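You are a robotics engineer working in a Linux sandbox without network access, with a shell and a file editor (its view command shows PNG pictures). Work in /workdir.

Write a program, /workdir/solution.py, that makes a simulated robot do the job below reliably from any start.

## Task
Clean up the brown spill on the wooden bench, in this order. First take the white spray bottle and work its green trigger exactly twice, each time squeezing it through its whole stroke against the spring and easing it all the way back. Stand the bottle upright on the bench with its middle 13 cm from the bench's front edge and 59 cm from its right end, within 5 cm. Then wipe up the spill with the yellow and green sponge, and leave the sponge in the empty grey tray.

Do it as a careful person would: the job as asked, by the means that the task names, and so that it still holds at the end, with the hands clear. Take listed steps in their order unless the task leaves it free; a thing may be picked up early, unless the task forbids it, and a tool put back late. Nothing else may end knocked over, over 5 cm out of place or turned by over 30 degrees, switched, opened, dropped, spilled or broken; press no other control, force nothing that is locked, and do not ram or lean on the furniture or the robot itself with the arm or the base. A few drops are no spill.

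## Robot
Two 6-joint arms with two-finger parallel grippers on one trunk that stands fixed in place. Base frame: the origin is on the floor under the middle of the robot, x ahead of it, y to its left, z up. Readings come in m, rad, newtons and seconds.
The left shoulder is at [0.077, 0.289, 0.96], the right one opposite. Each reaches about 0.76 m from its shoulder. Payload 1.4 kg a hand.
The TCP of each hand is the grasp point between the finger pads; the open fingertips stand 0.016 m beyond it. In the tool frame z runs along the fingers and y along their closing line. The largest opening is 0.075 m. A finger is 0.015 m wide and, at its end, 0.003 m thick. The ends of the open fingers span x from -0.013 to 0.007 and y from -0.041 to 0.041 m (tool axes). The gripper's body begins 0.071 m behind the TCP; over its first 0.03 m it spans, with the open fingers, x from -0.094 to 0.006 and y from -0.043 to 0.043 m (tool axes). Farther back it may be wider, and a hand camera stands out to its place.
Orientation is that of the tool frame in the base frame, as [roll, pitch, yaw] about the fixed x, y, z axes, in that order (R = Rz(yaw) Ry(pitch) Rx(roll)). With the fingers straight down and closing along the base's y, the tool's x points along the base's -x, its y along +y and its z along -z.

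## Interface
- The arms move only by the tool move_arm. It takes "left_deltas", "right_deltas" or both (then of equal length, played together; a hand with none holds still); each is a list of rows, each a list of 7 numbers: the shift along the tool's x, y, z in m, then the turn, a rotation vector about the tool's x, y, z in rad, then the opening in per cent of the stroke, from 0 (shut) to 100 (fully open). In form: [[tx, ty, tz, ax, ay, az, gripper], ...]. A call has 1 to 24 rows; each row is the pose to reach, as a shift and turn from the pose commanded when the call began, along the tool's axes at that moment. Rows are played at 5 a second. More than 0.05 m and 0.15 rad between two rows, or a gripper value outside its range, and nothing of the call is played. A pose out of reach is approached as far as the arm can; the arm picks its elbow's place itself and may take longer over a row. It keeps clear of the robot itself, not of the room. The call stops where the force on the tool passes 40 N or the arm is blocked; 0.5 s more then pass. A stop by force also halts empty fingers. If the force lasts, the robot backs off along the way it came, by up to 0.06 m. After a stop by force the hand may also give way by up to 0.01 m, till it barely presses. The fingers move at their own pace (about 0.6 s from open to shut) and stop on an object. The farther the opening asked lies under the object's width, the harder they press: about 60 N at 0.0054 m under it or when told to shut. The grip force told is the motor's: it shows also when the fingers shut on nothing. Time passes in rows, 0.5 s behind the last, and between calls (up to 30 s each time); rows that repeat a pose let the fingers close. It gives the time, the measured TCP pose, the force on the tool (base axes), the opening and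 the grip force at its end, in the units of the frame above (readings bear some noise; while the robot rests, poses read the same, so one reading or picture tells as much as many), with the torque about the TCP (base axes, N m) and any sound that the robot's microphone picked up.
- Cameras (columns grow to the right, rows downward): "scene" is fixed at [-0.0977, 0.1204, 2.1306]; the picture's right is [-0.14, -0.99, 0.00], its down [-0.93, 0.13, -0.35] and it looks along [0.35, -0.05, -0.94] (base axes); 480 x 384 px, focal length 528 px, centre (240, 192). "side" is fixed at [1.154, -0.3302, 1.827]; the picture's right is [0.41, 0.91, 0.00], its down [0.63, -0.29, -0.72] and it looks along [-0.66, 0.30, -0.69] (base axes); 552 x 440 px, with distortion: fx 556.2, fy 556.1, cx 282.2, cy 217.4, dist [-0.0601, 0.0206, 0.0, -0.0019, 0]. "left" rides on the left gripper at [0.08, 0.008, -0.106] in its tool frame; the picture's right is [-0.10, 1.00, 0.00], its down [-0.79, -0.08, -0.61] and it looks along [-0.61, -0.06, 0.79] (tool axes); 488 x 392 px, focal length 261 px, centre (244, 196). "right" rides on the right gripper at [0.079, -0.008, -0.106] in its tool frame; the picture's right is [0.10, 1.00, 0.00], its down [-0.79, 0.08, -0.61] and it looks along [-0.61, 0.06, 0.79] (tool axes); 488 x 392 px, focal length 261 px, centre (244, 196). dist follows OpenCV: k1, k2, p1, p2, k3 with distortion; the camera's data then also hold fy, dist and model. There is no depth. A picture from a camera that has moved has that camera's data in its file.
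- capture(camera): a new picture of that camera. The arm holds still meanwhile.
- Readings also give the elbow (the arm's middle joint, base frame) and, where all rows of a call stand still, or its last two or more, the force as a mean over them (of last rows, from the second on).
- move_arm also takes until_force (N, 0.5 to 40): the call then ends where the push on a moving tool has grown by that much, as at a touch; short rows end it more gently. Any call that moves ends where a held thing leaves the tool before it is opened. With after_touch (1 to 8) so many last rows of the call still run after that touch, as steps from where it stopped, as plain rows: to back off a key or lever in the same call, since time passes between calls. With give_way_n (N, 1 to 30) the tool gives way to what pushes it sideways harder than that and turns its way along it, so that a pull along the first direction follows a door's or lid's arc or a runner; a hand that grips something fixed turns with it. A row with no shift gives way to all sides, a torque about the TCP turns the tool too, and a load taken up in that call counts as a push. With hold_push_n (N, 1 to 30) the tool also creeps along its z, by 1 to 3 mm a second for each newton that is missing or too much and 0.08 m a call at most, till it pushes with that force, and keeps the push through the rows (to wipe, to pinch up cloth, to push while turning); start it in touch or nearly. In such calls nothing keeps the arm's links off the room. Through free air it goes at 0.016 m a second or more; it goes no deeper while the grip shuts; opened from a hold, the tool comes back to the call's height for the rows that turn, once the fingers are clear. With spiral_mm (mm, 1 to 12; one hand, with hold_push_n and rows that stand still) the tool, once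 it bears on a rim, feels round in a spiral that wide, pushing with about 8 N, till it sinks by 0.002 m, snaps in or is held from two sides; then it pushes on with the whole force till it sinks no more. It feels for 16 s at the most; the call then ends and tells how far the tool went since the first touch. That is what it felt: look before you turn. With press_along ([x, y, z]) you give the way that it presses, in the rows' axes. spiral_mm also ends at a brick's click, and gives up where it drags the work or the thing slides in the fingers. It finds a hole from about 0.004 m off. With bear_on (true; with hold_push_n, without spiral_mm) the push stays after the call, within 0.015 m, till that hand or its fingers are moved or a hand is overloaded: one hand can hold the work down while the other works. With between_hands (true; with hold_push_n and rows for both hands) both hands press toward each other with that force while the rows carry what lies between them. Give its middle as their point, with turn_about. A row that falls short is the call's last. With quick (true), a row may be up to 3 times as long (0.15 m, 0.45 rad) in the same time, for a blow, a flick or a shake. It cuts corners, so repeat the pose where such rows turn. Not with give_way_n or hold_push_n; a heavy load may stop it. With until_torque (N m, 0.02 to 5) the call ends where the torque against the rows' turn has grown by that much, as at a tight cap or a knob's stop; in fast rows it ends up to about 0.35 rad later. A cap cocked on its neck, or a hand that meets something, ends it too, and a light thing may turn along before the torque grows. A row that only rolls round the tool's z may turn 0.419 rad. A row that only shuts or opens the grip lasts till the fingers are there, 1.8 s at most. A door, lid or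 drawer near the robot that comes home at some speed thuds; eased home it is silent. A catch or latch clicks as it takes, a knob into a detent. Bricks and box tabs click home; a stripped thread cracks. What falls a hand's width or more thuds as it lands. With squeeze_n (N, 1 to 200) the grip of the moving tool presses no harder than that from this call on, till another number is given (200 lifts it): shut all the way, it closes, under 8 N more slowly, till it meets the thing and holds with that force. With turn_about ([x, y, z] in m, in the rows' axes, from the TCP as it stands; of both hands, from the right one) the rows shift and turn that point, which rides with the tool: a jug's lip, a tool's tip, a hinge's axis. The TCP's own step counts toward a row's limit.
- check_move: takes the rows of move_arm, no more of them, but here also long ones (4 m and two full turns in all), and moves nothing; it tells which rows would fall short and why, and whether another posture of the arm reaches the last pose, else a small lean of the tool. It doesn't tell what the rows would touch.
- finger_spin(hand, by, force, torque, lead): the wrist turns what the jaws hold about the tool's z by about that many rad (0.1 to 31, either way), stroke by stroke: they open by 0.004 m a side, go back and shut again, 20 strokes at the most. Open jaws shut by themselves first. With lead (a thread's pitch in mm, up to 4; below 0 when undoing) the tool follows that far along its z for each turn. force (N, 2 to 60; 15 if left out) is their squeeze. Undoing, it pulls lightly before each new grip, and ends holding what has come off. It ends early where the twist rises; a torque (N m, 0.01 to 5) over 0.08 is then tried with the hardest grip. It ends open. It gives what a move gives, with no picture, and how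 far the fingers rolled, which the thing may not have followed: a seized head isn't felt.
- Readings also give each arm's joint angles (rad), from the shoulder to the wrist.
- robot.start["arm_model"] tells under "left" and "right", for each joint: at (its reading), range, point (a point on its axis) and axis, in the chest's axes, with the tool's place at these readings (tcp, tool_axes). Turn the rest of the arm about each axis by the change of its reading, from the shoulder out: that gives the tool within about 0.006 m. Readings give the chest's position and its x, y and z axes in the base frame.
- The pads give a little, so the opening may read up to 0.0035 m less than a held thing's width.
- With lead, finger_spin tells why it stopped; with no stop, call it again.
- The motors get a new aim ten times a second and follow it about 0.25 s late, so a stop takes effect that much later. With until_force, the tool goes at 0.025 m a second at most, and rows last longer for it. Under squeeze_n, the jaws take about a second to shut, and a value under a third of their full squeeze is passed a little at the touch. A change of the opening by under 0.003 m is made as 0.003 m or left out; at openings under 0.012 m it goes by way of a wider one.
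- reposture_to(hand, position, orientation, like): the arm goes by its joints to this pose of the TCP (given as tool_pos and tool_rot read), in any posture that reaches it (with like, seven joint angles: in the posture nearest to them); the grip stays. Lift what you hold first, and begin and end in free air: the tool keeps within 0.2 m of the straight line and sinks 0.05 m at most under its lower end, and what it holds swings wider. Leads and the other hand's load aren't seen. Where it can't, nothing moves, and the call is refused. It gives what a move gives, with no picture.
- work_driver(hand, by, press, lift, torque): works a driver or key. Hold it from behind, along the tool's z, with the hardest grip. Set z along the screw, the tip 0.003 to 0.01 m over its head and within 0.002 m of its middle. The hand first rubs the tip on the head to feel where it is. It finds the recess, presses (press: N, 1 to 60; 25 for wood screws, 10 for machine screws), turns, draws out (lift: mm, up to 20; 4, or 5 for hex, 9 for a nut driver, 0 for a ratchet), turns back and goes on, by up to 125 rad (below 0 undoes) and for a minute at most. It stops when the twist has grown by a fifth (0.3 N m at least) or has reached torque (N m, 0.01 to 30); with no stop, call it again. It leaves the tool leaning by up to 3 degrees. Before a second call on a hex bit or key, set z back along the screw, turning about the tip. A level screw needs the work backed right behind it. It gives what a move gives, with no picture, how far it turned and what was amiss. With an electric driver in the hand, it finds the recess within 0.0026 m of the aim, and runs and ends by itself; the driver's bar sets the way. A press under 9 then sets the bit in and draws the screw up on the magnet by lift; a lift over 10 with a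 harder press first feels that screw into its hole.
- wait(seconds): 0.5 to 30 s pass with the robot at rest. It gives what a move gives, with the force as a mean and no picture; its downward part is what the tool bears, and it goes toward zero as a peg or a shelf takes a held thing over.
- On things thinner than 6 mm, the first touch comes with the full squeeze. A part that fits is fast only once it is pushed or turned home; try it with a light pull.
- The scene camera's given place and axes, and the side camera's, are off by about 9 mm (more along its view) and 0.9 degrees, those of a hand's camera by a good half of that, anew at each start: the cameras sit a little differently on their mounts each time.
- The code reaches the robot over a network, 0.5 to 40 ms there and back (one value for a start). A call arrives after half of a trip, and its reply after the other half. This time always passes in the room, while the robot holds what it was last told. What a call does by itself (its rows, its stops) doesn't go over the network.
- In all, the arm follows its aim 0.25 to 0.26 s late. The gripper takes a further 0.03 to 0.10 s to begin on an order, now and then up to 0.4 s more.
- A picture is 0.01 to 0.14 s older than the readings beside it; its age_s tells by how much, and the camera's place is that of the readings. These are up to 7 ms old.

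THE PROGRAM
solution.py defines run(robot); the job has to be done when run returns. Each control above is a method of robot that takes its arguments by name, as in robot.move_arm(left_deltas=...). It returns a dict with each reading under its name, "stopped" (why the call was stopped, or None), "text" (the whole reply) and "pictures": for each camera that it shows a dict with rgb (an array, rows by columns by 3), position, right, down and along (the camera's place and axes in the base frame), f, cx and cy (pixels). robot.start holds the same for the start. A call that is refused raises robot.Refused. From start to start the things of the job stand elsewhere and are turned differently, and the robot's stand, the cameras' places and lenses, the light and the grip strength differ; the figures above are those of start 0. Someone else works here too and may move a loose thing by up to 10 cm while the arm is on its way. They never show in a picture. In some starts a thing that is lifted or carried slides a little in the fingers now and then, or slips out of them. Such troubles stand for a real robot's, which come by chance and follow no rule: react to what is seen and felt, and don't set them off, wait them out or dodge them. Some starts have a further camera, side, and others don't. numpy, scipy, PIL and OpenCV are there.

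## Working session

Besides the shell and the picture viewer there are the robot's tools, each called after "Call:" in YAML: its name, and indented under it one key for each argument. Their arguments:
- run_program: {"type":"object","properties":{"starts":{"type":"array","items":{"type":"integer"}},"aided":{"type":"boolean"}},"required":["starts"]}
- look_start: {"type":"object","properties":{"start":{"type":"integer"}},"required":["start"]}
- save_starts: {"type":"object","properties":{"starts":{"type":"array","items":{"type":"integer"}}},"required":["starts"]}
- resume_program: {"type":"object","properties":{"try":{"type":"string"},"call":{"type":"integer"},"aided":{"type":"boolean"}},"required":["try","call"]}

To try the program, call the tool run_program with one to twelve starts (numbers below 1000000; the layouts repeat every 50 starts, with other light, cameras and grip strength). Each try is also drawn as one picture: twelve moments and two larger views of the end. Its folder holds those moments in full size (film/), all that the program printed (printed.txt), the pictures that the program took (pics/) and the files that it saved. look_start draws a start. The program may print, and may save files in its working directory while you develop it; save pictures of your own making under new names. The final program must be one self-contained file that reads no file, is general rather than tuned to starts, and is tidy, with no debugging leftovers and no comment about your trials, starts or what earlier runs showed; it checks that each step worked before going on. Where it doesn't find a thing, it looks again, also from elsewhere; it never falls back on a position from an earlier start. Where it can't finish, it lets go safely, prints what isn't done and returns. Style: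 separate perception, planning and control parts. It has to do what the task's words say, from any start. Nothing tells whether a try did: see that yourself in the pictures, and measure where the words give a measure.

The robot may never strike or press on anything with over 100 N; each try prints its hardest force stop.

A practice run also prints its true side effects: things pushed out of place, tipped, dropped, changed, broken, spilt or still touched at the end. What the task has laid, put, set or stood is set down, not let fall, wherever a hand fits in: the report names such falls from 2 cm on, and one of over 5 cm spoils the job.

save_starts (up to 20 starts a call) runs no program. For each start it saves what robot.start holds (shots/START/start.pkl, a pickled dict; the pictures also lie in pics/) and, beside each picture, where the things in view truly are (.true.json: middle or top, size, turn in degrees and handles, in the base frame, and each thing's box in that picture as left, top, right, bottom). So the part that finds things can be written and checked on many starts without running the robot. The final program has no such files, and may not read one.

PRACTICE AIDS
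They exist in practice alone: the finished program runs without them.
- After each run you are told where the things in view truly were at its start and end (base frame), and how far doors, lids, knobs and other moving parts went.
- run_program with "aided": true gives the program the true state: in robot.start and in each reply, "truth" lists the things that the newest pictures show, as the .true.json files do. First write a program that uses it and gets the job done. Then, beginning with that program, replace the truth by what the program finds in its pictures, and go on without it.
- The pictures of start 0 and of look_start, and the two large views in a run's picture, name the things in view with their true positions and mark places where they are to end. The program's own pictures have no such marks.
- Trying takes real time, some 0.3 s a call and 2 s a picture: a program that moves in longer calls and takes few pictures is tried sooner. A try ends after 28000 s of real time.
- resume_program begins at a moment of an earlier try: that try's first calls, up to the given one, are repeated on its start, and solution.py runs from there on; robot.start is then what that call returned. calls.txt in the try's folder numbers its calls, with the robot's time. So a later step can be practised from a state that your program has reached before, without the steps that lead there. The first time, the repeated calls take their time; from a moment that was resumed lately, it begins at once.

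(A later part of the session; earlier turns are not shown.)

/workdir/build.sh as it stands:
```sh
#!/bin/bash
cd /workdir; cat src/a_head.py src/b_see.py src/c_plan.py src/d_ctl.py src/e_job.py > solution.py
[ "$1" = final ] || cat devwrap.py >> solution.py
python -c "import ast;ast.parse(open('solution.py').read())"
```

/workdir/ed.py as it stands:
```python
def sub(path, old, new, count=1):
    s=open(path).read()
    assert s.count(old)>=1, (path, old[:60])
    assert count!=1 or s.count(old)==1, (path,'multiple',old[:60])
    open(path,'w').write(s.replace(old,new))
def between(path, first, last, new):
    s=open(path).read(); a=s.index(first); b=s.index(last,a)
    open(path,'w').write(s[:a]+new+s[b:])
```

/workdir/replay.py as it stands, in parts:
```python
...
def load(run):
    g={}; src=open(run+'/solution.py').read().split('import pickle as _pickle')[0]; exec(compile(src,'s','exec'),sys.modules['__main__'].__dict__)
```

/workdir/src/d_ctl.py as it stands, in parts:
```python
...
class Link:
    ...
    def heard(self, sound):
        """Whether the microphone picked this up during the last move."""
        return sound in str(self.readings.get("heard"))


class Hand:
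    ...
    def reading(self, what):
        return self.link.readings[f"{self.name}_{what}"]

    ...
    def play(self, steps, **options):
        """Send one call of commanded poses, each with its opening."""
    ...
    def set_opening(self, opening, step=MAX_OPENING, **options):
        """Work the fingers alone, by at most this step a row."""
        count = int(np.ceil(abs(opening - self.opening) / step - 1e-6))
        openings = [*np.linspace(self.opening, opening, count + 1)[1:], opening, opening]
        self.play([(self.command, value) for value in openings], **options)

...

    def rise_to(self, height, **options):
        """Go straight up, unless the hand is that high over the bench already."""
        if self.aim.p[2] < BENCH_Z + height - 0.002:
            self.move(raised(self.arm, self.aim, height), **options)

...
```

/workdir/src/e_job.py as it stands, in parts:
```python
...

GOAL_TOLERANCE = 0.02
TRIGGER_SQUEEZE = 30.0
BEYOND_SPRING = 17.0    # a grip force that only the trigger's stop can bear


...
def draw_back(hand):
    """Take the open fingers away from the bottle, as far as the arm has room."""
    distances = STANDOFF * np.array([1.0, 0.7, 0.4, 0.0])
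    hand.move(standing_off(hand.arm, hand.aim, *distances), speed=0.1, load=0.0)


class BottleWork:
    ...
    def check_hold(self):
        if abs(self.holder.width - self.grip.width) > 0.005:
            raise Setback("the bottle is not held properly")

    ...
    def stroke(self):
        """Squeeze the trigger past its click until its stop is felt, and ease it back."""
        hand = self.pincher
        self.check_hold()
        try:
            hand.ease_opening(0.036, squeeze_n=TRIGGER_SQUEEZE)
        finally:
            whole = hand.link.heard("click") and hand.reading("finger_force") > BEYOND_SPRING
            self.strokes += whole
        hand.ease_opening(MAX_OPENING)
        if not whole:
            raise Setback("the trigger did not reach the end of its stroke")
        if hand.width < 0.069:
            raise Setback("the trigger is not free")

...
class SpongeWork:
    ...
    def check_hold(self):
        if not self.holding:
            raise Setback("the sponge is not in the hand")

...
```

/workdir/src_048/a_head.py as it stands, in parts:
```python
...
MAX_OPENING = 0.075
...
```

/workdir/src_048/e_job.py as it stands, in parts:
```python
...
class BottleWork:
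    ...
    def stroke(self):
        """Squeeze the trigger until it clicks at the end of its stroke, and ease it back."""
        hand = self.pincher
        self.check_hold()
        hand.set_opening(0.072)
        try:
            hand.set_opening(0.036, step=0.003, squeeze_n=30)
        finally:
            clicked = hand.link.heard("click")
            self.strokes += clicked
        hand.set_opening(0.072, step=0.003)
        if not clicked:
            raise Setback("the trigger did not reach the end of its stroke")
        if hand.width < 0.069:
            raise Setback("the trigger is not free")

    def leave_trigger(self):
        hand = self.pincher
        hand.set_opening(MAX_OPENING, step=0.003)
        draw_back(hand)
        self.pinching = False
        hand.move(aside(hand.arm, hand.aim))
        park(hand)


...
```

```bash
cd /workdir && cat > solution.py <<'E'
import numpy as np, collections
def run(robot):
    def go(ws, dz=0.0, hold=2, **k):
        rows = [[0,0,-dz*((i+1)%2),0,0,0,float(min(w,75))/0.75] for i, w in enumerate(ws)]
        r = robot.move_arm(left_deltas=rows + [rows[-1]] * hold, **k)
        if r["stopped"]: print("STOP", name, r["stopped"][:80])
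        return r
    res = collections.defaultdict(list)
    ways = {
      "C": lambda w: [go(np.linspace(36, 72, 23)[1:], 0.0015)],
      "E": lambda w: [go([w + 7, w + 10.2, w + 13.4, 72], 0.0015)],
      "F": lambda w: [go([0] * 22, squeeze_n=1), go([72])],
      "G": lambda w: [go([0] * 8, squeeze_n=2), go([72])],
    }
    for rep in range(60):
        for name, way in ways.items():
            a = go(np.linspace(72, 36, 13)[1:], squeeze_n=30)
            bs = way(1000 * a["left_gripper_width"])
            res[name].append((str(a.get("heard")), str([b.get("heard") for b in bs]), a["left_gripper_width"], a["left_finger_force"], bs[0]["left_gripper_width"], bs[0]["left_finger_force"], bs[0]["t"] - a["t"]))
    for step, v in res.items():
        print(step, collections.Counter(x[:2] for x in v), np.round(np.percentile([x[2:] for x in v], [0, 50, 100], axis=0), 4).tolist())
E
```

```text
(no output)
```

Call:
resume_program:
  try: "048_start231"
  call: 88
  aided: false

```text
start 231: the program ran to its end; ended at 2069 s after 600 calls; force stops 0; side effects: spray is still touched; sponge was laid on the spill, not wiped over it; picture: runs/062_start231/film.png
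truly, at the start (base frame, m): spray bottle trigger middle [0.461, -0.121, 0.945], turned to -0.0 degrees (shut 0.0, open 20.0); spray bottle middle [0.487, -0.096, 0.855], turned 44.0 degrees; bench front strip top [0.5, 0.1, 0.72], turned -90.0 degrees; sponge middle [0.419, 0.3, 0.736]; fittings tray middle [0.573, 0.37, 0.742], turned 145.0 degrees
truly, at the end (base frame, m): spray bottle trigger middle [0.47, -0.072, 0.955], turned to -0.0 degrees (shut 0.0, open 20.0); spray bottle middle [0.455, -0.09, 0.861], turned -98.0 degrees; bench front strip top [0.5, 0.1, 0.72], turned -90.0 degrees; sponge middle [0.419, 0.3, 0.736]; fittings tray middle [0.573, 0.37, 0.742], turned 145.0 degrees; left door panel middle [0.796, -0.175, 0.78], turned 1.0 degrees; padded batten middle [0.8, 0.095, 0.743], turned -91.0 degrees
truly, parts that move: spray bottle trigger turns from 0 (shut) to 20 (open) degrees: -0 at the start, -0 to 20 on the way, -0 at the end
STOP E stopped in row 5 (left hand): the held thing left the tool; the commanded pose i
STOP G stopped in row 5 (left hand): the held thing left the tool; the commanded pose i
STOP G stopped in row 5 (left hand): the held thing left the tool; the commanded pose i
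STOP G stopped in row 6 (left hand): the held thing left the tool; the commanded pose i
STOP G stopped in row 7 (left hand): the held thing left the tool; the commanded pose i
STOP C stopped in row 5 (left hand): the held thing left the tool; the commanded pose i
STOP F stopped in row 5 (left hand): the held thing left the tool; the commanded pose i
STOP C stopped in row 8 (left hand): the held thing left the tool; the commanded pose i
STOP E stopped in row 7 (left hand): the held thing left the tool; the commanded pose i
STOP E stopped in row 7 (left hand): the held thing left the tool; the commanded pose i
C Counter({('click', '[None]'): 49, ('None', '[None]'): 9, ('click', "['click']"): 1, ('None', "['click']"): 1}) [[0.0451, 6.8, 0.07, 0.0, 5.3], [0.0513, 29.0, 0.0715, 0.0, 5.3], [0.0561, 30.1, 0.0726, 0.2, 5.4]]
E Counter({('click', '[None]'): 49, ('None', '[None]'): 11}) [[0.0444, 6.8, 0.0704, 0.0, 1.7], [0.0513, 29.0, 0.0719, 0.05, 1.7], [0.0572, 30.2, 0.0724, 0.2, 1.8]]
F Counter({('click', '[None, None]'): 50, ('None', '[None, None]'): 9, ('None', "['click', None]"): 1}) [[0.0447, 5.4, 0.0506, 4.1, 5.3], [0.0513, 29.1, 0.0614, 5.1, 5.3], [0.0565, 29.8, 0.0638, 5.7, 6.0]]
G Counter({('click', '[None, None]'): 50, ('None', '[None, None]'): 9, ('None', "['click', None]"): 1}) [[0.0449, 8.2, 0.0495, 4.7, 2.5], [0.0514, 28.8, 0.0595, 6.3, 2.5], [0.0585, 30.3, 0.0627, 14.3, 3.5]]
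```

Call:
resume_program:
  try: "048_start238"
  call: 76
  aided: false

```text
start 238: the program ran to its end; ended at 2100 s after 600 calls; force stops 0; side effects: spray is still touched; sponge was laid on the spill, not wiped over it; picture: runs/063_start238/film.png
truly, at the start (base frame, m): spray bottle trigger middle [0.545, -0.235, 0.945], turned to -0.0 degrees (shut 0.0, open 20.0); spray bottle middle [0.532, -0.2, 0.855], turned 111.0 degrees; bench front strip top [0.45, 0.05, 0.72], turned -90.0 degrees; sponge middle [0.449, 0.151, 0.736]; fittings tray middle [0.42, 0.286, 0.742], turned -90.0 degrees
truly, at the end (base frame, m): spray bottle trigger middle [0.437, -0.143, 0.949], turned to -0.0 degrees (shut 0.0, open 20.0); spray bottle middle [0.427, -0.173, 0.857], turned -103.0 degrees; bench front strip top [0.45, 0.05, 0.72], turned -90.0 degrees; sponge middle [0.449, 0.151, 0.736]; fittings tray middle [0.42, 0.286, 0.742], turned -90.0 degrees; left door panel middle [0.746, -0.225, 0.78], turned 1.0 degrees; padded batten middle [0.75, -0.315, 0.743], turned -89.0 degrees; padded batten middle [0.75, 0.045, 0.743], turned -91.0 degrees
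truly, parts that move: spray bottle trigger turns from 0 (shut) to 20 (open) degrees: -0 at the start, -0 to 20 on the way, -0 at the end
STOP E stopped in row 5 (left hand): the held thing left the tool; the commanded pose i
C Counter({('click', '[None]'): 60}) [[0.0508, 28.0, 0.0698, 0.0, 5.3], [0.0527, 29.8, 0.0716, 0.05, 5.3], [0.0538, 30.8, 0.0725, 0.2, 5.3]]
E Counter({('click', '[None]'): 59, ('None', '[None]'): 1}) [[0.0508, 9.1, 0.0707, 0.0, 1.7], [0.0527, 29.8, 0.0722, 0.1, 1.7], [0.0571, 30.8, 0.0725, 0.3, 1.8]]
F Counter({('click', '[None, None]'): 60}) [[0.0508, 28.8, 0.0614, 4.3, 5.3], [0.0527, 29.7, 0.0623, 5.25, 5.3], [0.0538, 30.5, 0.0641, 5.9, 7.3]]
G Counter({('click', '[None, None]'): 60}) [[0.0508, 29.0, 0.0598, 5.2, 2.5], [0.0527, 29.8, 0.0608, 6.1, 2.5], [0.0538, 30.4, 0.0628, 6.8, 3.1]]
```

```bash
cd /workdir && cp src_048/d_ctl.py src_048/e_job.py src/ && python - <<'E'
from ed import sub,between
sub('src/d_ctl.py','''    def rise_to(self, height, **options):''','''    def ease_open(self):
        """Let a spring push the slack fingers apart, which is slow and even, then open them."""
        if self.opening < MAX_OPENING:
            self.play([(self.command, self.opening)] * self.ROWS_PER_CALL, squeeze_n=1)
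            self.set_opening(MAX_OPENING)

    def rise_to(self, height, **options):''')
sub('src/e_job.py','''        """Squeeze the trigger until it clicks at the end of its stroke, and ease it back."""
        hand = self.pincher
        self.check_hold()
        hand.set_opening(0.072)
        try:
            hand.set_opening(0.036, step=0.003, squeeze_n=30)
        finally:
            clicked = hand.link.heard("click")
            self.strokes += clicked
        hand.set_opening(0.072, step=0.003)
        if not clicked:
''','''        """Squeeze the trigger past its click until its stop is felt, and ease it back."""
        hand = self.pincher
        self.check_hold()
        try:
            hand.set_opening(0.036, step=0.003, squeeze_n=TRIGGER_SQUEEZE)
        finally:
            whole = hand.link.heard("click") and hand.reading("finger_force") > BEYOND_SPRING
            self.strokes += whole
        hand.ease_open()
        if not whole:
''')
sub('src/e_job.py','''        hand.set_opening(MAX_OPENING, step=0.003)
        draw_back(hand)
''','''        hand.ease_open()
        draw_back(hand)
''')
sub('src/e_job.py','''GOAL_TOLERANCE = 0.02
''','''GOAL_TOLERANCE = 0.02
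TRIGGER_SQUEEZE = 30.0
BEYOND_SPRING = 17.0    # a grip force that only the trigger's stop can bear
''')
E
./build.sh final; python lint.py; cat >> solution.py <<'E'

def run(robot):
    import collections
    class H(Hand):
        def __init__(self, link, name):
            self.link, self.name = link, name
            self.command, self.opening = self.pose_as_read, MAX_OPENING
        def fall_back(self): pass
    class L(Link):
        def __init__(self, robot):
            self.robot, self.readings, self.all = robot, robot.start, []
            self.hands = H(self, "left"), H(self, "right")
        def call(self, *a, **k):
            self.all.append(super().call(*a, **k)); return self.all[-1]
    link = L(robot); hand = link.hands[0]; v = []
    try:
        for rep in range(100):
            link.all.clear()
            hand.set_opening(0.036, step=0.003, squeeze_n=30)
            hand.ease_open()
            a, b, c = link.all
            v.append((str(a.get("heard")), str(b.get("heard")), str(c.get("heard")), a["left_gripper_width"], a["left_finger_force"], b["left_gripper_width"], b["left_finger_force"], c["left_gripper_width"]))
    except Setback as e:
        r = link.all[-1]
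        print("cycle", rep, "call", len(link.all), e, r["left_gripper_width"], r["left_finger_force"], r.get("heard"))
    print(collections.Counter(x[:3] for x in v), np.round(np.percentile([x[3:] for x in v], [0, 50, 100], axis=0), 4).tolist())
E
python - <<'E'
import pickle,glob
for d in sorted(glob.glob('runs/04[568]_start*')+glob.glob('runs/03[25678]_start*')):
    try: log=pickle.load(open(d+'/log.pkl','rb'))
    except Exception: continue
    for i,(n,k,r) in enumerate(log):
        if k.get('squeeze_n')==30 and (r['left_finger_force']<24 or r['left_gripper_width']<0.05): print(d,i,r['left_gripper_width'],r['left_finger_force'],r.get('heard'),r['stopped'],round(k['left_deltas'][-1][6]*.75,1))
E
```

```text
unused def run 1857
unused arg far_to_near _eye
runs/045_start218 52 0.0425 8.1 click None 42.0
runs/045_start218 55 0.043 8.1 click None 42.0
```

Call:
resume_program:
  try: "048_start232"
  call: 88
  aided: false

```text
start 232: the program ran to its end; ended at 709 s after 157 calls; force stops 0; side effects: spray is still touched; spray trigger is still touched; sponge was laid on the spill, not wiped over it; picture: runs/064_start232/film.png
truly, at the start (base frame, m): spray bottle trigger middle [0.456, -0.186, 0.945], turned to -0.0 degrees (shut 0.0, open 20.0); spray bottle middle [0.492, -0.184, 0.855], turned 3.0 degrees; bench front strip top [0.45, 0.0, 0.72], turned -90.0 degrees; sponge middle [0.512, 0.09, 0.736]; fittings tray middle [0.419, 0.304, 0.742], turned 158.0 degrees
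truly, at the end (base frame, m): spray bottle trigger middle [0.418, -0.185, 0.963], turned to 11.4 degrees (shut 0.0, open 20.0); spray bottle middle [0.409, -0.215, 0.873], turned -108.0 degrees; bench front strip top [0.45, 0.0, 0.72], turned -90.0 degrees; sponge middle [0.512, 0.09, 0.736]; fittings tray middle [0.419, 0.304, 0.742], turned 158.0 degrees; left door panel middle [0.746, -0.275, 0.78], turned 1.0 degrees; padded batten middle [0.75, -0.365, 0.743], turned -89.0 degrees; padded batten middle [0.75, -0.005, 0.743], turned -91.0 degrees
truly, parts that move: spray bottle trigger turns from 0 (shut) to 20 (open) degrees: -0 at the start, -0 to 20 on the way, 11.4 at the end
cycle 52 call 1 stopped in row 6 (left hand): the held thing left the tool 0.0561 9.4 click
Counter({('click', 'None', 'None'): 52}) [[0.051, 25.2, 0.0603, 5.5, 0.0745], [0.0517, 28.8, 0.0609, 6.1, 0.075], [0.0525, 30.6, 0.0613, 6.8, 0.075]]
```

Call:
resume_program:
  try: "048_start238"
  call: 75
  aided: false

```text
start 238: the program ran to its end; ended at 1157 s after 300 calls; force stops 0; side effects: spray is still touched; sponge was laid on the spill, not wiped over it; picture: runs/065_start238/film.png
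truly, at the start (base frame, m): spray bottle trigger middle [0.545, -0.235, 0.945], turned to -0.0 degrees (shut 0.0, open 20.0); spray bottle middle [0.532, -0.2, 0.855], turned 111.0 degrees; bench front strip top [0.45, 0.05, 0.72], turned -90.0 degrees; sponge middle [0.449, 0.151, 0.736]; fittings tray middle [0.42, 0.286, 0.742], turned -90.0 degrees
truly, at the end (base frame, m): spray bottle trigger middle [0.442, -0.139, 0.961], turned to -0.0 degrees (shut 0.0, open 20.0); spray bottle middle [0.435, -0.172, 0.869], turned -102.0 degrees; bench front strip top [0.45, 0.05, 0.72], turned -90.0 degrees; sponge middle [0.449, 0.151, 0.736]; fittings tray middle [0.42, 0.286, 0.742], turned -90.0 degrees; left door panel middle [0.746, -0.225, 0.78], turned 1.0 degrees; padded batten middle [0.75, -0.315, 0.743], turned -89.0 degrees; padded batten middle [0.75, 0.045, 0.743], turned -91.0 degrees
truly, parts that move: spray bottle trigger turns from 0 (shut) to 20 (open) degrees: -0 at the start, -0 to 20 on the way, -0 at the end
Counter({('click', 'None', 'None'): 100}) [[0.0499, 25.8, 0.0598, 4.6, 0.0745], [0.0509, 29.7, 0.0612, 5.3, 0.0751], [0.0518, 30.5, 0.0623, 6.2, 0.0751]]
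```

Call:
resume_program:
  try: "048_start231"
  call: 87
  aided: false

```text
start 231: the program ran to its end; ended at 1188 s after 300 calls; force stops 0; side effects: spray is still touched; sponge was laid on the spill, not wiped over it; picture: runs/066_start231/film.png
truly, at the start (base frame, m): spray bottle trigger middle [0.461, -0.121, 0.945], turned to -0.0 degrees (shut 0.0, open 20.0); spray bottle middle [0.487, -0.096, 0.855], turned 44.0 degrees; bench front strip top [0.5, 0.1, 0.72], turned -90.0 degrees; sponge middle [0.419, 0.3, 0.736]; fittings tray middle [0.573, 0.37, 0.742], turned 145.0 degrees
truly, at the end (base frame, m): spray bottle trigger middle [0.496, -0.096, 0.959], turned to -0.0 degrees (shut 0.0, open 20.0); spray bottle middle [0.49, -0.129, 0.868], turned -99.0 degrees; bench front strip top [0.5, 0.1, 0.72], turned -90.0 degrees; sponge middle [0.419, 0.3, 0.736]; fittings tray middle [0.573, 0.37, 0.742], turned 145.0 degrees; left door panel middle [0.796, -0.175, 0.78], turned 1.0 degrees; padded batten middle [0.8, 0.095, 0.743], turned -91.0 degrees
truly, parts that move: spray bottle trigger turns from 0 (shut) to 20 (open) degrees: -0 at the start, -0 to 20 on the way, -0 at the end
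Counter({('click', 'None', 'None'): 100}) [[0.0519, 27.9, 0.0627, 4.4, 0.0748], [0.0526, 28.9, 0.0631, 5.3, 0.075], [0.0528, 29.8, 0.0634, 5.9, 0.075]]
```

```bash
cd /workdir && sed -i 's/hand.set_opening(0.036, step=0.003, squeeze_n=30)/hand.set_opening(0.036, squeeze_n=30)/; s/for rep in range(100):/for rep in range(200):/' solution.py && tail -14 solution.py | head -8
```

```text
        def call(self, *a, **k):
            self.all.append(super().call(*a, **k)); return self.all[-1]
    link = L(robot); hand = link.hands[0]; v = []
    try:
        for rep in range(200):
            link.all.clear()
            hand.set_opening(0.036, squeeze_n=30)
            hand.ease_open()
```

Call:
resume_program:
  try: "048_start232"
  call: 88
  aided: false

```text
start 232: the program ran to its end; ended at 1369 s after 402 calls; force stops 0; side effects: spray is still touched; sponge was laid on the spill, not wiped over it; picture: runs/067_start232/film.png
truly, at the start (base frame, m): spray bottle trigger middle [0.456, -0.186, 0.945], turned to -0.0 degrees (shut 0.0, open 20.0); spray bottle middle [0.492, -0.184, 0.855], turned 3.0 degrees; bench front strip top [0.45, 0.0, 0.72], turned -90.0 degrees; sponge middle [0.512, 0.09, 0.736]; fittings tray middle [0.419, 0.304, 0.742], turned 158.0 degrees
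truly, at the end (base frame, m): spray bottle trigger middle [0.419, -0.183, 0.961], turned to -0.0 degrees (shut 0.0, open 20.0); spray bottle middle [0.408, -0.217, 0.871], turned -109.0 degrees; bench front strip top [0.45, 0.0, 0.72], turned -90.0 degrees; sponge middle [0.512, 0.09, 0.736]; fittings tray middle [0.419, 0.304, 0.742], turned 158.0 degrees; left door panel middle [0.746, -0.275, 0.78], turned 1.0 degrees; padded batten middle [0.75, -0.365, 0.743], turned -89.0 degrees; padded batten middle [0.75, -0.005, 0.743], turned -91.0 degrees
truly, parts that move: spray bottle trigger turns from 0 (shut) to 20 (open) degrees: -0 at the start, -0 to 20 on the way, -0 at the end
cycle 133 call 3 the left hand fell short 0.075 0.1 None
Counter({('click', 'None', 'None'): 133}) [[0.0493, 25.2, 0.0588, 5.4, 0.0745], [0.0508, 29.0, 0.0603, 6.2, 0.075], [0.0523, 30.0, 0.0617, 7.1, 0.075]]
```

Call:
resume_program:
  try: "048_start238"
  call: 75
  aided: false

```text
start 238: the program ran to its end; ended at 1923 s after 600 calls; force stops 0; side effects: spray is still touched; sponge was laid on the spill, not wiped over it; picture: runs/068_start238/film.png
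truly, at the start (base frame, m): spray bottle trigger middle [0.545, -0.235, 0.945], turned to -0.0 degrees (shut 0.0, open 20.0); spray bottle middle [0.532, -0.2, 0.855], turned 111.0 degrees; bench front strip top [0.45, 0.05, 0.72], turned -90.0 degrees; sponge middle [0.449, 0.151, 0.736]; fittings tray middle [0.42, 0.286, 0.742], turned -90.0 degrees
truly, at the end (base frame, m): spray bottle trigger middle [0.444, -0.141, 0.961], turned to -0.0 degrees (shut 0.0, open 20.0); spray bottle middle [0.438, -0.172, 0.869], turned -102.0 degrees; bench front strip top [0.45, 0.05, 0.72], turned -90.0 degrees; sponge middle [0.449, 0.151, 0.736]; fittings tray middle [0.42, 0.286, 0.742], turned -90.0 degrees; left door panel middle [0.746, -0.225, 0.78], turned 1.0 degrees; padded batten middle [0.75, -0.315, 0.743], turned -89.0 degrees; padded batten middle [0.75, 0.045, 0.743], turned -91.0 degrees
truly, parts that move: spray bottle trigger turns from 0 (shut) to 20 (open) degrees: -0 at the start, -0 to 20 on the way, -0 at the end
Counter({('click', 'None', 'None'): 200}) [[0.0412, 25.7, 0.0491, 4.6, 0.0745], [0.0475, 29.3, 0.0583, 5.6, 0.0751], [0.0518, 30.8, 0.0625, 6.5, 0.0751]]
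```

Call:
resume_program:
  try: "048_start231"
  call: 87
  aided: false

```text
start 231: the program ran to its end; ended at 1893 s after 600 calls; force stops 0; side effects: spray is still touched; sponge was laid on the spill, not wiped over it; picture: runs/069_start231/film.png
truly, at the start (base frame, m): spray bottle trigger middle [0.461, -0.121, 0.945], turned to -0.0 degrees (shut 0.0, open 20.0); spray bottle middle [0.487, -0.096, 0.855], turned 44.0 degrees; bench front strip top [0.5, 0.1, 0.72], turned -90.0 degrees; sponge middle [0.419, 0.3, 0.736]; fittings tray middle [0.573, 0.37, 0.742], turned 145.0 degrees
truly, at the end (base frame, m): spray bottle trigger middle [0.498, -0.097, 0.958], turned to -0.0 degrees (shut 0.0, open 20.0); spray bottle middle [0.493, -0.13, 0.866], turned -99.0 degrees; bench front strip top [0.5, 0.1, 0.72], turned -90.0 degrees; sponge middle [0.419, 0.3, 0.736]; fittings tray middle [0.573, 0.37, 0.742], turned 145.0 degrees; left door panel middle [0.796, -0.175, 0.78], turned 1.0 degrees; padded batten middle [0.8, 0.095, 0.743], turned -91.0 degrees
truly, parts that move: spray bottle trigger turns from 0 (shut) to 20 (open) degrees: -0 at the start, -0 to 20 on the way, -0 at the end
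Counter({('click', 'None', 'None'): 200}) [[0.0519, 26.9, 0.0627, 3.8, 0.0746], [0.053, 29.3, 0.0636, 5.2, 0.075], [0.0532, 30.3, 0.0638, 6.2, 0.075]]
```

```bash
cd /workdir && python - <<'E'
from ed import sub
sub('src/e_job.py','hand.set_opening(0.036, step=0.003, squeeze_n=TRIGGER_SQUEEZE)','hand.set_opening(0.036, squeeze_n=TRIGGER_SQUEEZE)')
E
./build.sh; diff -r src_048 src
```

```text
diff -r src_048/b_see.py src/b_see.py
584,585c584,585
<     trials = Rotation.from_rotvec(rad(list(itertools.product(np.arange(-9, 10, 1.5), repeat=3))))
<     misfit = np.abs(trials.as_matrix() @ normals.T).min(1)
---
>     grid = Rotation.from_rotvec(rad(list(itertools.product(np.arange(-9, 10, 1.5), repeat=3))))
>     misfit = np.abs(grid.as_matrix() @ normals.T).min(1)
587c587
<     swing = trials[np.argmax(votes * np.exp(-np.square(trials.magnitude() / rad(20))))].as_matrix()
---
>     swing = grid[np.argmax(votes * np.exp(-np.square(grid.magnitude() / rad(20))))].as_matrix()
diff -r src_048/d_ctl.py src/d_ctl.py
154a155,160
>     def ease_open(self):
>         """Let a spring push the slack fingers apart, which is slow and even, then open them."""
>         if self.opening < MAX_OPENING:
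>             self.play([(self.command, self.opening)] * self.ROWS_PER_CALL, squeeze_n=1)
>             self.set_opening(MAX_OPENING)
> 
diff -r src_048/e_job.py src/e_job.py
67a68,69
> TRIGGER_SQUEEZE = 30.0
> BEYOND_SPRING = 17.0    # a grip force that only the trigger's stop can bear
247c249
<         """Squeeze the trigger until it clicks at the end of its stroke, and ease it back."""
---
>         """Squeeze the trigger past its click until its stop is felt, and ease it back."""
250d251
<         hand.set_opening(0.072)
252c253
<             hand.set_opening(0.036, step=0.003, squeeze_n=30)
---
>             hand.set_opening(0.036, squeeze_n=TRIGGER_SQUEEZE)
254,257c255,258
<             clicked = hand.link.heard("click")
<             self.strokes += clicked
<         hand.set_opening(0.072, step=0.003)
<         if not clicked:
---
>             whole = hand.link.heard("click") and hand.reading("finger_force") > BEYOND_SPRING
>             self.strokes += whole
>         hand.ease_open()
>         if not whole:
264c265
<         hand.set_opening(MAX_OPENING, step=0.003)
---
>         hand.ease_open()
```

Call:
run_program:
  starts: [2264,2265,2266,2267,2268,2269,2270,2271,2272,2273,2274,2277]

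```text
start 2264: the program ran to its end; ended at 317 s after 164 calls; force stops 0; side effects: none; picture: runs/070_start2264/film.png
truly, at the start (base frame, m): spray bottle trigger middle [0.42, -0.165, 0.945], turned to -0.0 degrees (shut 0.0, open 20.0); spray bottle middle [0.455, -0.153, 0.855], turned 20.0 degrees; bench front strip top [0.5, 0.05, 0.72], turned -90.0 degrees; sponge middle [0.449, 0.143, 0.736]; fittings tray middle [0.478, 0.36, 0.742], turned -34.0 degrees
truly, at the end (base frame, m): spray bottle trigger middle [0.525, -0.268, 0.945], turned to -0.0 degrees (shut 0.0, open 20.0); spray bottle middle [0.489, -0.262, 0.855], turned 171.0 degrees; bench front strip top [0.5, 0.05, 0.72], turned -90.0 degrees; sponge middle [0.478, 0.363, 0.74]; fittings tray middle [0.478, 0.36, 0.742], turned -34.0 degrees
truly, parts that move: spray bottle trigger turns from 0 (shut) to 20 (open) degrees: -0 at the start, -0 to 20 on the way, -0 at the end; screwdriver reverse button slides from 0 (shut) to 3 (open) mm: -0 at the start, -0 to -0 on the way, -0 at the end; screwdriver forward button slides from 0 (shut) to 3 (open) mm: -0 at the start, -0 to -0 on the way, -0 at the end; screwdriver bit holder turns from 0 (shut) to 360 (open) degrees: 0 at the start, 0 to 0 on the way, 0 at the end
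The job is done.

start 2265: the program ran to its end; ended at 318 s after 174 calls; force stops 0; side effects: none; picture: runs/070_start2265/film.png
truly, at the start (base frame, m): spray bottle trigger middle [0.422, -0.162, 0.945], turned to -0.0 degrees (shut 0.0, open 20.0); spray bottle middle [0.458, -0.166, 0.855], turned -6.0 degrees; bench front strip top [0.45, 0.0, 0.72], turned -90.0 degrees; sponge middle [0.506, 0.076, 0.736]; fittings tray middle [0.464, 0.335, 0.742], turned -88.0 degrees
truly, at the end (base frame, m): spray bottle trigger middle [0.473, -0.283, 0.945], turned to -0.0 degrees (shut 0.0, open 20.0); spray bottle middle [0.437, -0.277, 0.855], turned 170.0 degrees; bench front strip top [0.45, 0.0, 0.72], turned -90.0 degrees; sponge middle [0.472, 0.336, 0.74]; fittings tray middle [0.464, 0.335, 0.742], turned -88.0 degrees
truly, parts that move: spray bottle trigger turns from 0 (shut) to 20 (open) degrees: -0 at the start, -0 to 20 on the way, -0 at the end; screwdriver reverse button slides from 0 (shut) to 3 (open) mm: -0 at the start, -0 to -0 on the way, -0 at the end; screwdriver forward button slides from 0 (shut) to 3 (open) mm: -0 at the start, -0 to -0 on the way, -0 at the end; screwdriver bit holder turns from 0 (shut) to 360 (open) degrees: 0 at the start, 0 to 0 on the way, 0 at the end
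The job is done.

start 2266: the program ran to its end; ended at 256 s after 129 calls; force stops 0; side effects: none; picture: runs/070_start2266/film.png
truly, at the start (base frame, m): spray bottle trigger middle [0.52, -0.117, 0.945], turned to -0.0 degrees (shut 0.0, open 20.0); spray bottle middle [0.484, -0.126, 0.855], turned -167.0 degrees; bench front strip top [0.45, 0.05, 0.72], turned -90.0 degrees; sponge middle [0.401, 0.116, 0.736]; fittings tray middle [0.47, 0.378, 0.742], turned 144.0 degrees
truly, at the end (base frame, m): spray bottle trigger middle [0.476, -0.271, 0.945], turned to -0.0 degrees (shut 0.0, open 20.0); spray bottle middle [0.442, -0.259, 0.855], turned 161.0 degrees; bench front strip top [0.45, 0.05, 0.72], turned -90.0 degrees; sponge middle [0.472, 0.38, 0.74]; fittings tray middle [0.47, 0.378, 0.742], turned 144.0 degrees
truly, parts that move: spray bottle trigger turns from 0 (shut) to 20 (open) degrees: -0 at the start, -0 to 20 on the way, -0 at the end; screwdriver reverse button slides from 0 (shut) to 3 (open) mm: -0 at the start, -0 to -0 on the way, -0 at the end; screwdriver forward button slides from 0 (shut) to 3 (open) mm: -0 at the start, -0 to -0 on the way, -0 at the end; screwdriver bit holder turns from 0 (shut) to 360 (open) degrees: 0 at the start, 0 to 0 on the way, 0 at the end
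The job is done.

start 2267: the program ran to its end; ended at 242 s after 125 calls; force stops 0; side effects: none; picture: runs/070_start2267/film.png
truly, at the start (base frame, m): spray bottle trigger middle [0.471, -0.161, 0.945], turned to -0.0 degrees (shut 0.0, open 20.0); spray bottle middle [0.435, -0.153, 0.855], turned 167.0 degrees; bench front strip top [0.5, 0.05, 0.72], turned -90.0 degrees; sponge middle [0.522, 0.162, 0.736]; fittings tray middle [0.486, 0.298, 0.742], turned 174.0 degrees
truly, at the end (base frame, m): spray bottle trigger middle [0.505, -0.267, 0.945], turned to -0.0 degrees (shut 0.0, open 20.0); spray bottle middle [0.469, -0.261, 0.855], turned 171.0 degrees; bench front strip top [0.5, 0.05, 0.72], turned -90.0 degrees; sponge middle [0.477, 0.301, 0.74]; fittings tray middle [0.477, 0.299, 0.742], turned 174.0 degrees
truly, parts that move: spray bottle trigger turns from 0 (shut) to 20 (open) degrees: -0 at the start, -0 to 20 on the way, -0 at the end; screwdriver reverse button slides from 0 (shut) to 3 (open) mm: -0 at the start, -0 to -0 on the way, -0 at the end; screwdriver forward button slides from 0 (shut) to 3 (open) mm: -0 at the start, -0 to -0 on the way, -0 at the end; screwdriver bit holder turns from 0 (shut) to 360 (open) degrees: 0 at the start, 0 to 0 on the way, 0 at the end
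The job is done.

start 2268: the program ran to its end; ended at 246 s after 125 calls; force stops 0; side effects: none; picture: runs/070_start2268/film.png
truly, at the start (base frame, m): spray bottle trigger middle [0.501, -0.095, 0.945], turned to -0.0 degrees (shut 0.0, open 20.0); spray bottle middle [0.464, -0.097, 0.855], turned -178.0 degrees; bench front strip top [0.55, 0.05, 0.72], turned -90.0 degrees; sponge middle [0.466, 0.101, 0.736]; fittings tray middle [0.552, 0.406, 0.742], turned 124.0 degrees
truly, at the end (base frame, m): spray bottle trigger middle [0.573, -0.265, 0.945], turned to -0.0 degrees (shut 0.0, open 20.0); spray bottle middle [0.537, -0.265, 0.855], turned -180.0 degrees; bench front strip top [0.55, 0.05, 0.72], turned -90.0 degrees; sponge middle [0.563, 0.411, 0.74]; fittings tray middle [0.552, 0.406, 0.742], turned 124.0 degrees
truly, parts that move: spray bottle trigger turns from 0 (shut) to 20 (open) degrees: -0 at the start, -0 to 20 on the way, -0 at the end; screwdriver reverse button slides from 0 (shut) to 3 (open) mm: -0 at the start, -0 to -0 on the way, -0 at the end; screwdriver forward button slides from 0 (shut) to 3 (open) mm: -0 at the start, -0 to -0 on the way, -0 at the end; screwdriver bit holder turns from 0 (shut) to 360 (open) degrees: 0 at the start, 0 to 0 on the way, 0 at the end
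The job is done.

start 2269: the program ran to its end; ended at 315 s after 168 calls; force stops 0; side effects: none; picture: runs/070_start2269/film.png
truly, at the start (base frame, m): spray bottle trigger middle [0.488, -0.186, 0.945], turned to -0.0 degrees (shut 0.0, open 20.0); spray bottle middle [0.476, -0.151, 0.855], turned 109.0 degrees; bench front strip top [0.45, 0.05, 0.72], turned -90.0 degrees; sponge middle [0.397, 0.123, 0.736]; fittings tray middle [0.409, 0.302, 0.742], turned -117.0 degrees
truly, at the end (base frame, m): spray bottle trigger middle [0.476, -0.256, 0.945], turned to -0.0 degrees (shut 0.0, open 20.0); spray bottle middle [0.44, -0.25, 0.855], turned 170.0 degrees; bench front strip top [0.45, 0.05, 0.72], turned -90.0 degrees; sponge middle [0.41, 0.3, 0.74]; fittings tray middle [0.409, 0.302, 0.742], turned -117.0 degrees
truly, parts that move: spray bottle trigger turns from 0 (shut) to 20 (open) degrees: -0 at the start, -0 to 20 on the way, -0 at the end; screwdriver reverse button slides from 0 (shut) to 3 (open) mm: -0 at the start, -0 to -0 on the way, -0 at the end; screwdriver forward button slides from 0 (shut) to 3 (open) mm: -0 at the start, -0 to -0 on the way, -0 at the end; screwdriver bit holder turns from 0 (shut) to 360 (open) degrees: 0 at the start, 0 to 0 on the way, 0 at the end
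   #STOP 49
Setback: stopped in row 3 (right hand): the held thing left the tool.
The job is done.

start 2270: the program ran to its end; ended at 283 s after 150 calls; force stops 0; side effects: none; picture: runs/070_start2270/film.png
truly, at the start (base frame, m): spray bottle trigger middle [0.394, -0.078, 0.945], turned to -0.0 degrees (shut 0.0, open 20.0); spray bottle middle [0.426, -0.096, 0.855], turned -30.0 degrees; bench front strip top [0.45, 0.1, 0.72], turned -90.0 degrees; sponge middle [0.482, 0.171, 0.736]; fittings tray middle [0.482, 0.412, 0.742], turned 102.0 degrees
truly, at the end (base frame, m): spray bottle trigger middle [0.479, -0.219, 0.945], turned to -0.0 degrees (shut 0.0, open 20.0); spray bottle middle [0.443, -0.213, 0.855], turned 171.0 degrees; bench front strip top [0.45, 0.1, 0.72], turned -90.0 degrees; sponge middle [0.49, 0.418, 0.74]; fittings tray middle [0.482, 0.412, 0.742], turned 101.0 degrees
truly, parts that move: spray bottle trigger turns from 0 (shut) to 20 (open) degrees: -0 at the start, -0 to 20 on the way, -0 at the end; screwdriver reverse button slides from 0 (shut) to 3 (open) mm: -0 at the start, -0 to -0 on the way, -0 at the end; screwdriver forward button slides from 0 (shut) to 3 (open) mm: -0 at the start, -0 to -0 on the way, -0 at the end; screwdriver bit holder turns from 0 (shut) to 360 (open) degrees: 0 at the start, 0 to 0 on the way, 0 at the end
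The job is done.

start 2271: the program ran to its end; ended at 248 s after 131 calls; force stops 0; side effects: none; picture: runs/070_start2271/film.png
truly, at the start (base frame, m): spray bottle trigger middle [0.535, -0.171, 0.945], turned to -0.0 degrees (shut 0.0, open 20.0); spray bottle middle [0.5, -0.183, 0.855], turned -160.0 degrees; bench front strip top [0.5, 0.0, 0.72], turned -90.0 degrees; sponge middle [0.565, 0.078, 0.736]; fittings tray middle [0.514, 0.271, 0.742], turned -18.0 degrees
truly, at the end (base frame, m): spray bottle trigger middle [0.518, -0.317, 0.945], turned to -0.0 degrees (shut 0.0, open 20.0); spray bottle middle [0.483, -0.306, 0.855], turned 161.0 degrees; bench front strip top [0.5, 0.0, 0.72], turned -90.0 degrees; sponge middle [0.507, 0.278, 0.74]; fittings tray middle [0.505, 0.274, 0.742], turned -17.0 degrees
truly, parts that move: spray bottle trigger turns from 0 (shut) to 20 (open) degrees: -0 at the start, -0 to 20 on the way, -0 at the end; screwdriver reverse button slides from 0 (shut) to 3 (open) mm: -0 at the start, -0 to -0 on the way, -0 at the end; screwdriver forward button slides from 0 (shut) to 3 (open) mm: -0 at the start, -0 to -0 on the way, -0 at the end; screwdriver bit holder turns from 0 (shut) to 360 (open) degrees: 0 at the start, 0 to 0 on the way, 0 at the end
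The job is done.

start 2272: the program ran to its end; ended at 284 s after 144 calls; force stops 0; side effects: none; picture: runs/070_start2272/film.png
truly, at the start (base frame, m): spray bottle trigger middle [0.534, -0.201, 0.945], turned to -0.0 degrees (shut 0.0, open 20.0); spray bottle middle [0.533, -0.165, 0.855], turned 92.0 degrees; bench front strip top [0.5, 0.05, 0.72], turned -90.0 degrees; sponge middle [0.474, 0.161, 0.736]; fittings tray middle [0.487, 0.384, 0.742], turned -59.0 degrees
truly, at the end (base frame, m): spray bottle trigger middle [0.522, -0.267, 0.945], turned to -0.0 degrees (shut 0.0, open 20.0); spray bottle middle [0.486, -0.261, 0.855], turned 171.0 degrees; bench front strip top [0.5, 0.05, 0.72], turned -90.0 degrees; sponge middle [0.488, 0.386, 0.74]; fittings tray middle [0.487, 0.384, 0.742], turned -59.0 degrees
truly, parts that move: spray bottle trigger turns from 0 (shut) to 20 (open) degrees: -0 at the start, -0 to 20 on the way, -0 at the end; screwdriver reverse button slides from 0 (shut) to 3 (open) mm: -0 at the start, -0 to -0 on the way, -0 at the end; screwdriver forward button slides from 0 (shut) to 3 (open) mm: -0 at the start, -0 to -0 on the way, -0 at the end; screwdriver bit holder turns from 0 (shut) to 360 (open) degrees: 0 at the start, 0 to 0 on the way, 0 at the end
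The job is done.

start 2273: the program ran to its end; ended at 321 s after 171 calls; force stops 0; side effects: none; picture: runs/070_start2273/film.png
truly, at the start (base frame, m): spray bottle trigger middle [0.41, -0.185, 0.945], turned to -0.0 degrees (shut 0.0, open 20.0); spray bottle middle [0.406, -0.149, 0.855], turned 96.0 degrees; bench front strip top [0.45, 0.05, 0.72], turned -90.0 degrees; sponge middle [0.451, 0.133, 0.736]; fittings tray middle [0.42, 0.297, 0.742], turned -2.0 degrees
truly, at the end (base frame, m): spray bottle trigger middle [0.47, -0.256, 0.945], turned to -0.0 degrees (shut 0.0, open 20.0); spray bottle middle [0.434, -0.249, 0.855], turned 170.0 degrees; bench front strip top [0.45, 0.05, 0.72], turned -90.0 degrees; sponge middle [0.414, 0.299, 0.74]; fittings tray middle [0.412, 0.297, 0.742], turned -2.0 degrees
truly, parts that move: spray bottle trigger turns from 0 (shut) to 20 (open) degrees: -0 at the start, -0 to 20 on the way, -0 at the end; screwdriver reverse button slides from 0 (shut) to 3 (open) mm: -0 at the start, -0 to -0 on the way, -0 at the end; screwdriver forward button slides from 0 (shut) to 3 (open) mm: -0 at the start, -0 to -0 on the way, -0 at the end; screwdriver bit holder turns from 0 (shut) to 360 (open) degrees: 0 at the start, 0 to 0 on the way, 0 at the end
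   #STOP 81
Setback: stopped in row 19 (right hand): the held thing left the tool.
The job is done.

start 2274: the program ran to its end; ended at 402 s after 225 calls; force stops 0; side effects: none; picture: runs/070_start2274/film.png
truly, at the start (base frame, m): spray bottle trigger middle [0.485, -0.094, 0.945], turned to -0.0 degrees (shut 0.0, open 20.0); spray bottle middle [0.521, -0.091, 0.855], turned 4.0 degrees; bench front strip top [0.55, 0.1, 0.72], turned -90.0 degrees; sponge middle [0.595, 0.202, 0.736]; fittings tray middle [0.54, 0.403, 0.742], turned 139.0 degrees
truly, at the end (base frame, m): spray bottle trigger middle [0.578, -0.201, 0.945], turned to -0.0 degrees (shut 0.0, open 20.0); spray bottle middle [0.542, -0.208, 0.855], turned -169.0 degrees; bench front strip top [0.55, 0.1, 0.72], turned -90.0 degrees; sponge middle [0.532, 0.404, 0.74]; fittings tray middle [0.535, 0.404, 0.742], turned 138.0 degrees
truly, parts that move: spray bottle trigger turns from 0 (shut) to 20 (open) degrees: -0 at the start, -0 to 20 on the way, -0 at the end; screwdriver reverse button slides from 0 (shut) to 3 (open) mm: -0 at the start, -0 to -0 on the way, -0 at the end; screwdriver forward button slides from 0 (shut) to 3 (open) mm: -0 at the start, -0 to -0 on the way, -0 at the end; screwdriver bit holder turns from 0 (shut) to 360 (open) degrees: 0 at the start, 0 to 0 on the way, 0 at the end
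   #STOP 77
Setback: stopped in row 6 (right hand): the held thing left the tool.
Setback: the tray is not where it was.
The job is done.

start 2277: the program ran to its end; ended at 289 s after 151 calls; force stops 0; side effects: none; picture: runs/070_start2277/film.png
truly, at the start (base frame, m): spray bottle trigger middle [0.525, -0.134, 0.945], turned to -0.0 degrees (shut 0.0, open 20.0); spray bottle middle [0.494, -0.114, 0.855], turned 147.0 degrees; bench front strip top [0.5, 0.05, 0.72], turned -90.0 degrees; sponge middle [0.543, 0.146, 0.736]; fittings tray middle [0.468, 0.328, 0.742], turned -165.0 degrees
truly, at the end (base frame, m): spray bottle trigger middle [0.517, -0.263, 0.945], turned to -0.0 degrees (shut 0.0, open 20.0); spray bottle middle [0.481, -0.257, 0.855], turned 170.0 degrees; bench front strip top [0.5, 0.05, 0.72], turned -90.0 degrees; sponge middle [0.458, 0.327, 0.74]; fittings tray middle [0.457, 0.325, 0.742], turned -164.0 degrees
truly, parts that move: spray bottle trigger turns from 0 (shut) to 20 (open) degrees: -0 at the start, -0 to 20 on the way, -0 at the end; screwdriver reverse button slides from 0 (shut) to 3 (open) mm: -0 at the start, -0 to -0 on the way, -0 at the end; screwdriver forward button slides from 0 (shut) to 3 (open) mm: -0 at the start, -0 to -0 on the way, -0 at the end; screwdriver bit holder turns from 0 (shut) to 360 (open) degrees: 0 at the start, 0 to 0 on the way, 0 at the end
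   #STOP 32
Setback: stopped in row 7 (right hand): the held thing left the tool.
The job is done.
```

```bash
cd /workdir && python - <<'E'
import pickle,glob,numpy as np
for d in sorted(glob.glob('runs/070_start*')):
    log=pickle.load(open(d+'/log.pkl','rb'))
    sq=[i for i,(n,k,r) in enumerate(log) if k.get('squeeze_n')==30]
    heard=[(i,r['heard']) for i,(n,k,r) in enumerate(log) if r.get('heard')]
    print(d[-4:],heard,[(round(1000*log[i][2]['left_gripper_width'],1),log[i][2]['left_finger_force'],round(1000*log[i+1][2]['left_gripper_width'],1),round(1000*log[i+2][2]['left_gripper_width'],1)) for i in sq])
notes=pickle.load(open('runs/070_start2274/notes.pkl','rb'))
for i,name,a,out in notes:
    if name in('track_tray','find_tray','find_sponge','sponge_clings'): print(i,name,None if out is None else (out if not isinstance(out,tuple) else (np.round(out[1],3),round(float(out[3]),2))))
print()
notes=pickle.load(open('runs/070_start2267/notes.pkl','rb'))
for i,name,a,out in notes:
    if name in('find_corner','find_bottle'): print(i,name,None if out is None else (np.round(out,3) if not isinstance(out,tuple) else (np.round(out[1],3),round(float(out[3]),2))))
E
cat nv.py | head -30
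```

```text
2264 [(88, 'click'), (91, 'click')] [(52.2, 26.2, 61.6, 74.5), (52.0, 26.9, 61.6, 74.7)]
2265 [(96, 'click'), (99, 'click')] [(52.8, 27.5, 61.6, 74.4), (52.4, 28.1, 61.6, 74.8)]
2266 [(51, 'click'), (54, 'click')] [(51.7, 26.5, 61.4, 74.9), (51.5, 26.2, 61.1, 74.9)]
2267 [(45, 'click'), (48, 'click')] [(52.6, 27.4, 61.6, 74.5), (52.6, 28.0, 61.6, 74.5)]
2268 [(50, 'click'), (53, 'click')] [(52.7, 27.9, 61.5, 74.5), (52.5, 28.2, 61.5, 74.8)]
2269 [(89, 'click'), (92, 'click')] [(51.8, 28.1, 61.1, 75.0), (51.8, 28.1, 61.0, 75.0)]
2270 [(74, 'click'), (77, 'click')] [(52.8, 28.9, 63.4, 75.0), (52.4, 28.9, 63.2, 75.0)]
2271 [(50, 'click'), (53, 'click')] [(52.6, 26.1, 61.4, 74.9), (52.3, 27.8, 61.7, 74.6)]
2272 [(68, 'click'), (71, 'click')] [(51.7, 28.8, 60.6, 74.6), (51.5, 28.7, 60.6, 74.6)]
2273 [(71, 'click'), (74, 'click')] [(53.8, 26.1, 63.3, 75.0), (53.5, 25.7, 63.3, 75.0)]
2274 [(115, 'click'), (118, 'click')] [(52.0, 28.2, 61.0, 75.0), (51.9, 28.3, 61.0, 75.0)]
2277 [(71, 'click'), (74, 'click')] [(52.2, 27.9, 61.2, 75.0), (52.1, 28.4, 61.2, 75.0)]
138 find_tray (array([0.535, 0.399, 0.728]), 0.92)
140 find_tray (array([0.539, 0.4  , 0.732]), 0.93)
142 find_sponge (array([0.596, 0.201, 0.726]), 0.96)
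144 find_sponge (array([0.599, 0.2  , 0.735]), 0.97)
176 track_tray None
184 sponge_clings <class 'numpy.bool'>
187 find_tray (array([0.536, 0.399, 0.727]), 0.91)
189 find_tray (array([0.54 , 0.398, 0.732]), 0.93)
191 find_sponge (array([0.55 , 0.166, 0.734]), 0.96)
193 find_sponge (array([0.553, 0.165, 0.737]), 0.97)
207 track_tray None
215 sponge_clings <class 'numpy.bool'>
218 find_tray (array([0.53 , 0.4  , 0.728]), 0.89)
220 find_tray (array([0.534, 0.401, 0.732]), 0.88)
222 find_sponge (array([0.529, 0.4  , 0.732]), 0.99)
224 find_sponge (array([0.534, 0.401, 0.738]), 0.97)

4 find_corner [ 0.36  -0.858  0.72 ]
6 find_corner [ 0.348 -0.854  0.72 ]
14 find_bottle (array([ 0.438, -0.151,  0.719]), 0.85)
16 find_bottle (array([ 0.449, -0.152,  0.722]), 0.89)
63 find_bottle (array([ 0.48 , -0.268,  0.72 ]), 0.9)
"""nv.py run out ncols scale [from [to]] : montage of the program's looks with the fits drawn in"""
from lib import *
import json
run,out,n,sc=sys.argv[1],sys.argv[2],int(sys.argv[3]),float(sys.argv[4])
lo=int(sys.argv[5]) if len(sys.argv)>5 else 0; hi=int(sys.argv[6]) if len(sys.argv)>6 else 10**6
def unview(v):
    V=View({'rgb':v[3],'f':v[5],'cx':v[6][0]+.5,'cy':v[6][1]+.5},Pose(v[1],v[2])); V.clear=v[4].astype(np.float32); return V
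notes=pickle.load(open(run+'/notes.pkl','rb')); log=pickle.load(open(run+'/log.pkl','rb'))
ims=[]
for i,name,a,o in notes:
    if not lo<=i<=hi: continue
    V=unview(a[0]); img=V.rgb[...,::-1].clip(0,255).astype(np.uint8).copy(); txt=f'{i} {name}'
    t={x['name']:x for x in log[i][2].get('truth') or []}
    if isinstance(o,tuple) and o[0]=='Sighting':
        P=Pose(o[1],o[2]); sh={'find_sponge':SPONGE,'track_sponge':SPONGE,'find_tray':TRAY,'track_tray':TRAY}.get(name,BOTTLE); overlay(V,sh,P,img)
        txt+=f' o={o[3]:.2f} e={o[4]*1e4:.1f}'
        s=f'{i} {name} {np.round(P.apply(sh.centre),3)} h={np.degrees(P.heading):.0f} lean={np.degrees(P.lean):.1f} o={o[3]:.2f} e={o[4]*1e4:.1f}'
        if sh is BOTTLE and 'spray bottle trigger' in t:
            s+=f' pivot err {np.round(1000*(P.apply((0.0362,0,0.248))-t["spray bottle trigger"]["pivot"]))}'
            if 'spray bottle' in t: s+=f' dh={np.degrees(wrap(P.heading-rad(t["spray bottle"]["yaw"]+180))):.0f} tilt={t["spray bottle"]["tilt"]}'
        if sh is SPONGE and 'sponge' in t: s+=f' err {np.round(1000*(P.apply(sh.centre)-t["sponge"]["centre"]))}'
        if sh is TRAY and 'fittings tray' in t: s+=f' err {np.round(1000*(P.apply(sh.centre)-t["fittings tray"]["centre"]))}'
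        print(s)
    elif name=='find_corner' and o is not None:
        cv2.circle(img,tuple(V.project(o).astype(int)),5,(0,0,255),1); print(i,name,o)
    elif name=='find_stain':
        for p in o[0]:
            for q in V.project(p)[::3].astype(int): cv2.circle(img,tuple(q),0,(255,0,255),-1)
        print(i,name,[(len(p),np.round(p.mean(0)[:2],3)) for p in o[0]][:4],round(o[1],2))
    else: print(i,name,o); txt+=' NONE'
```

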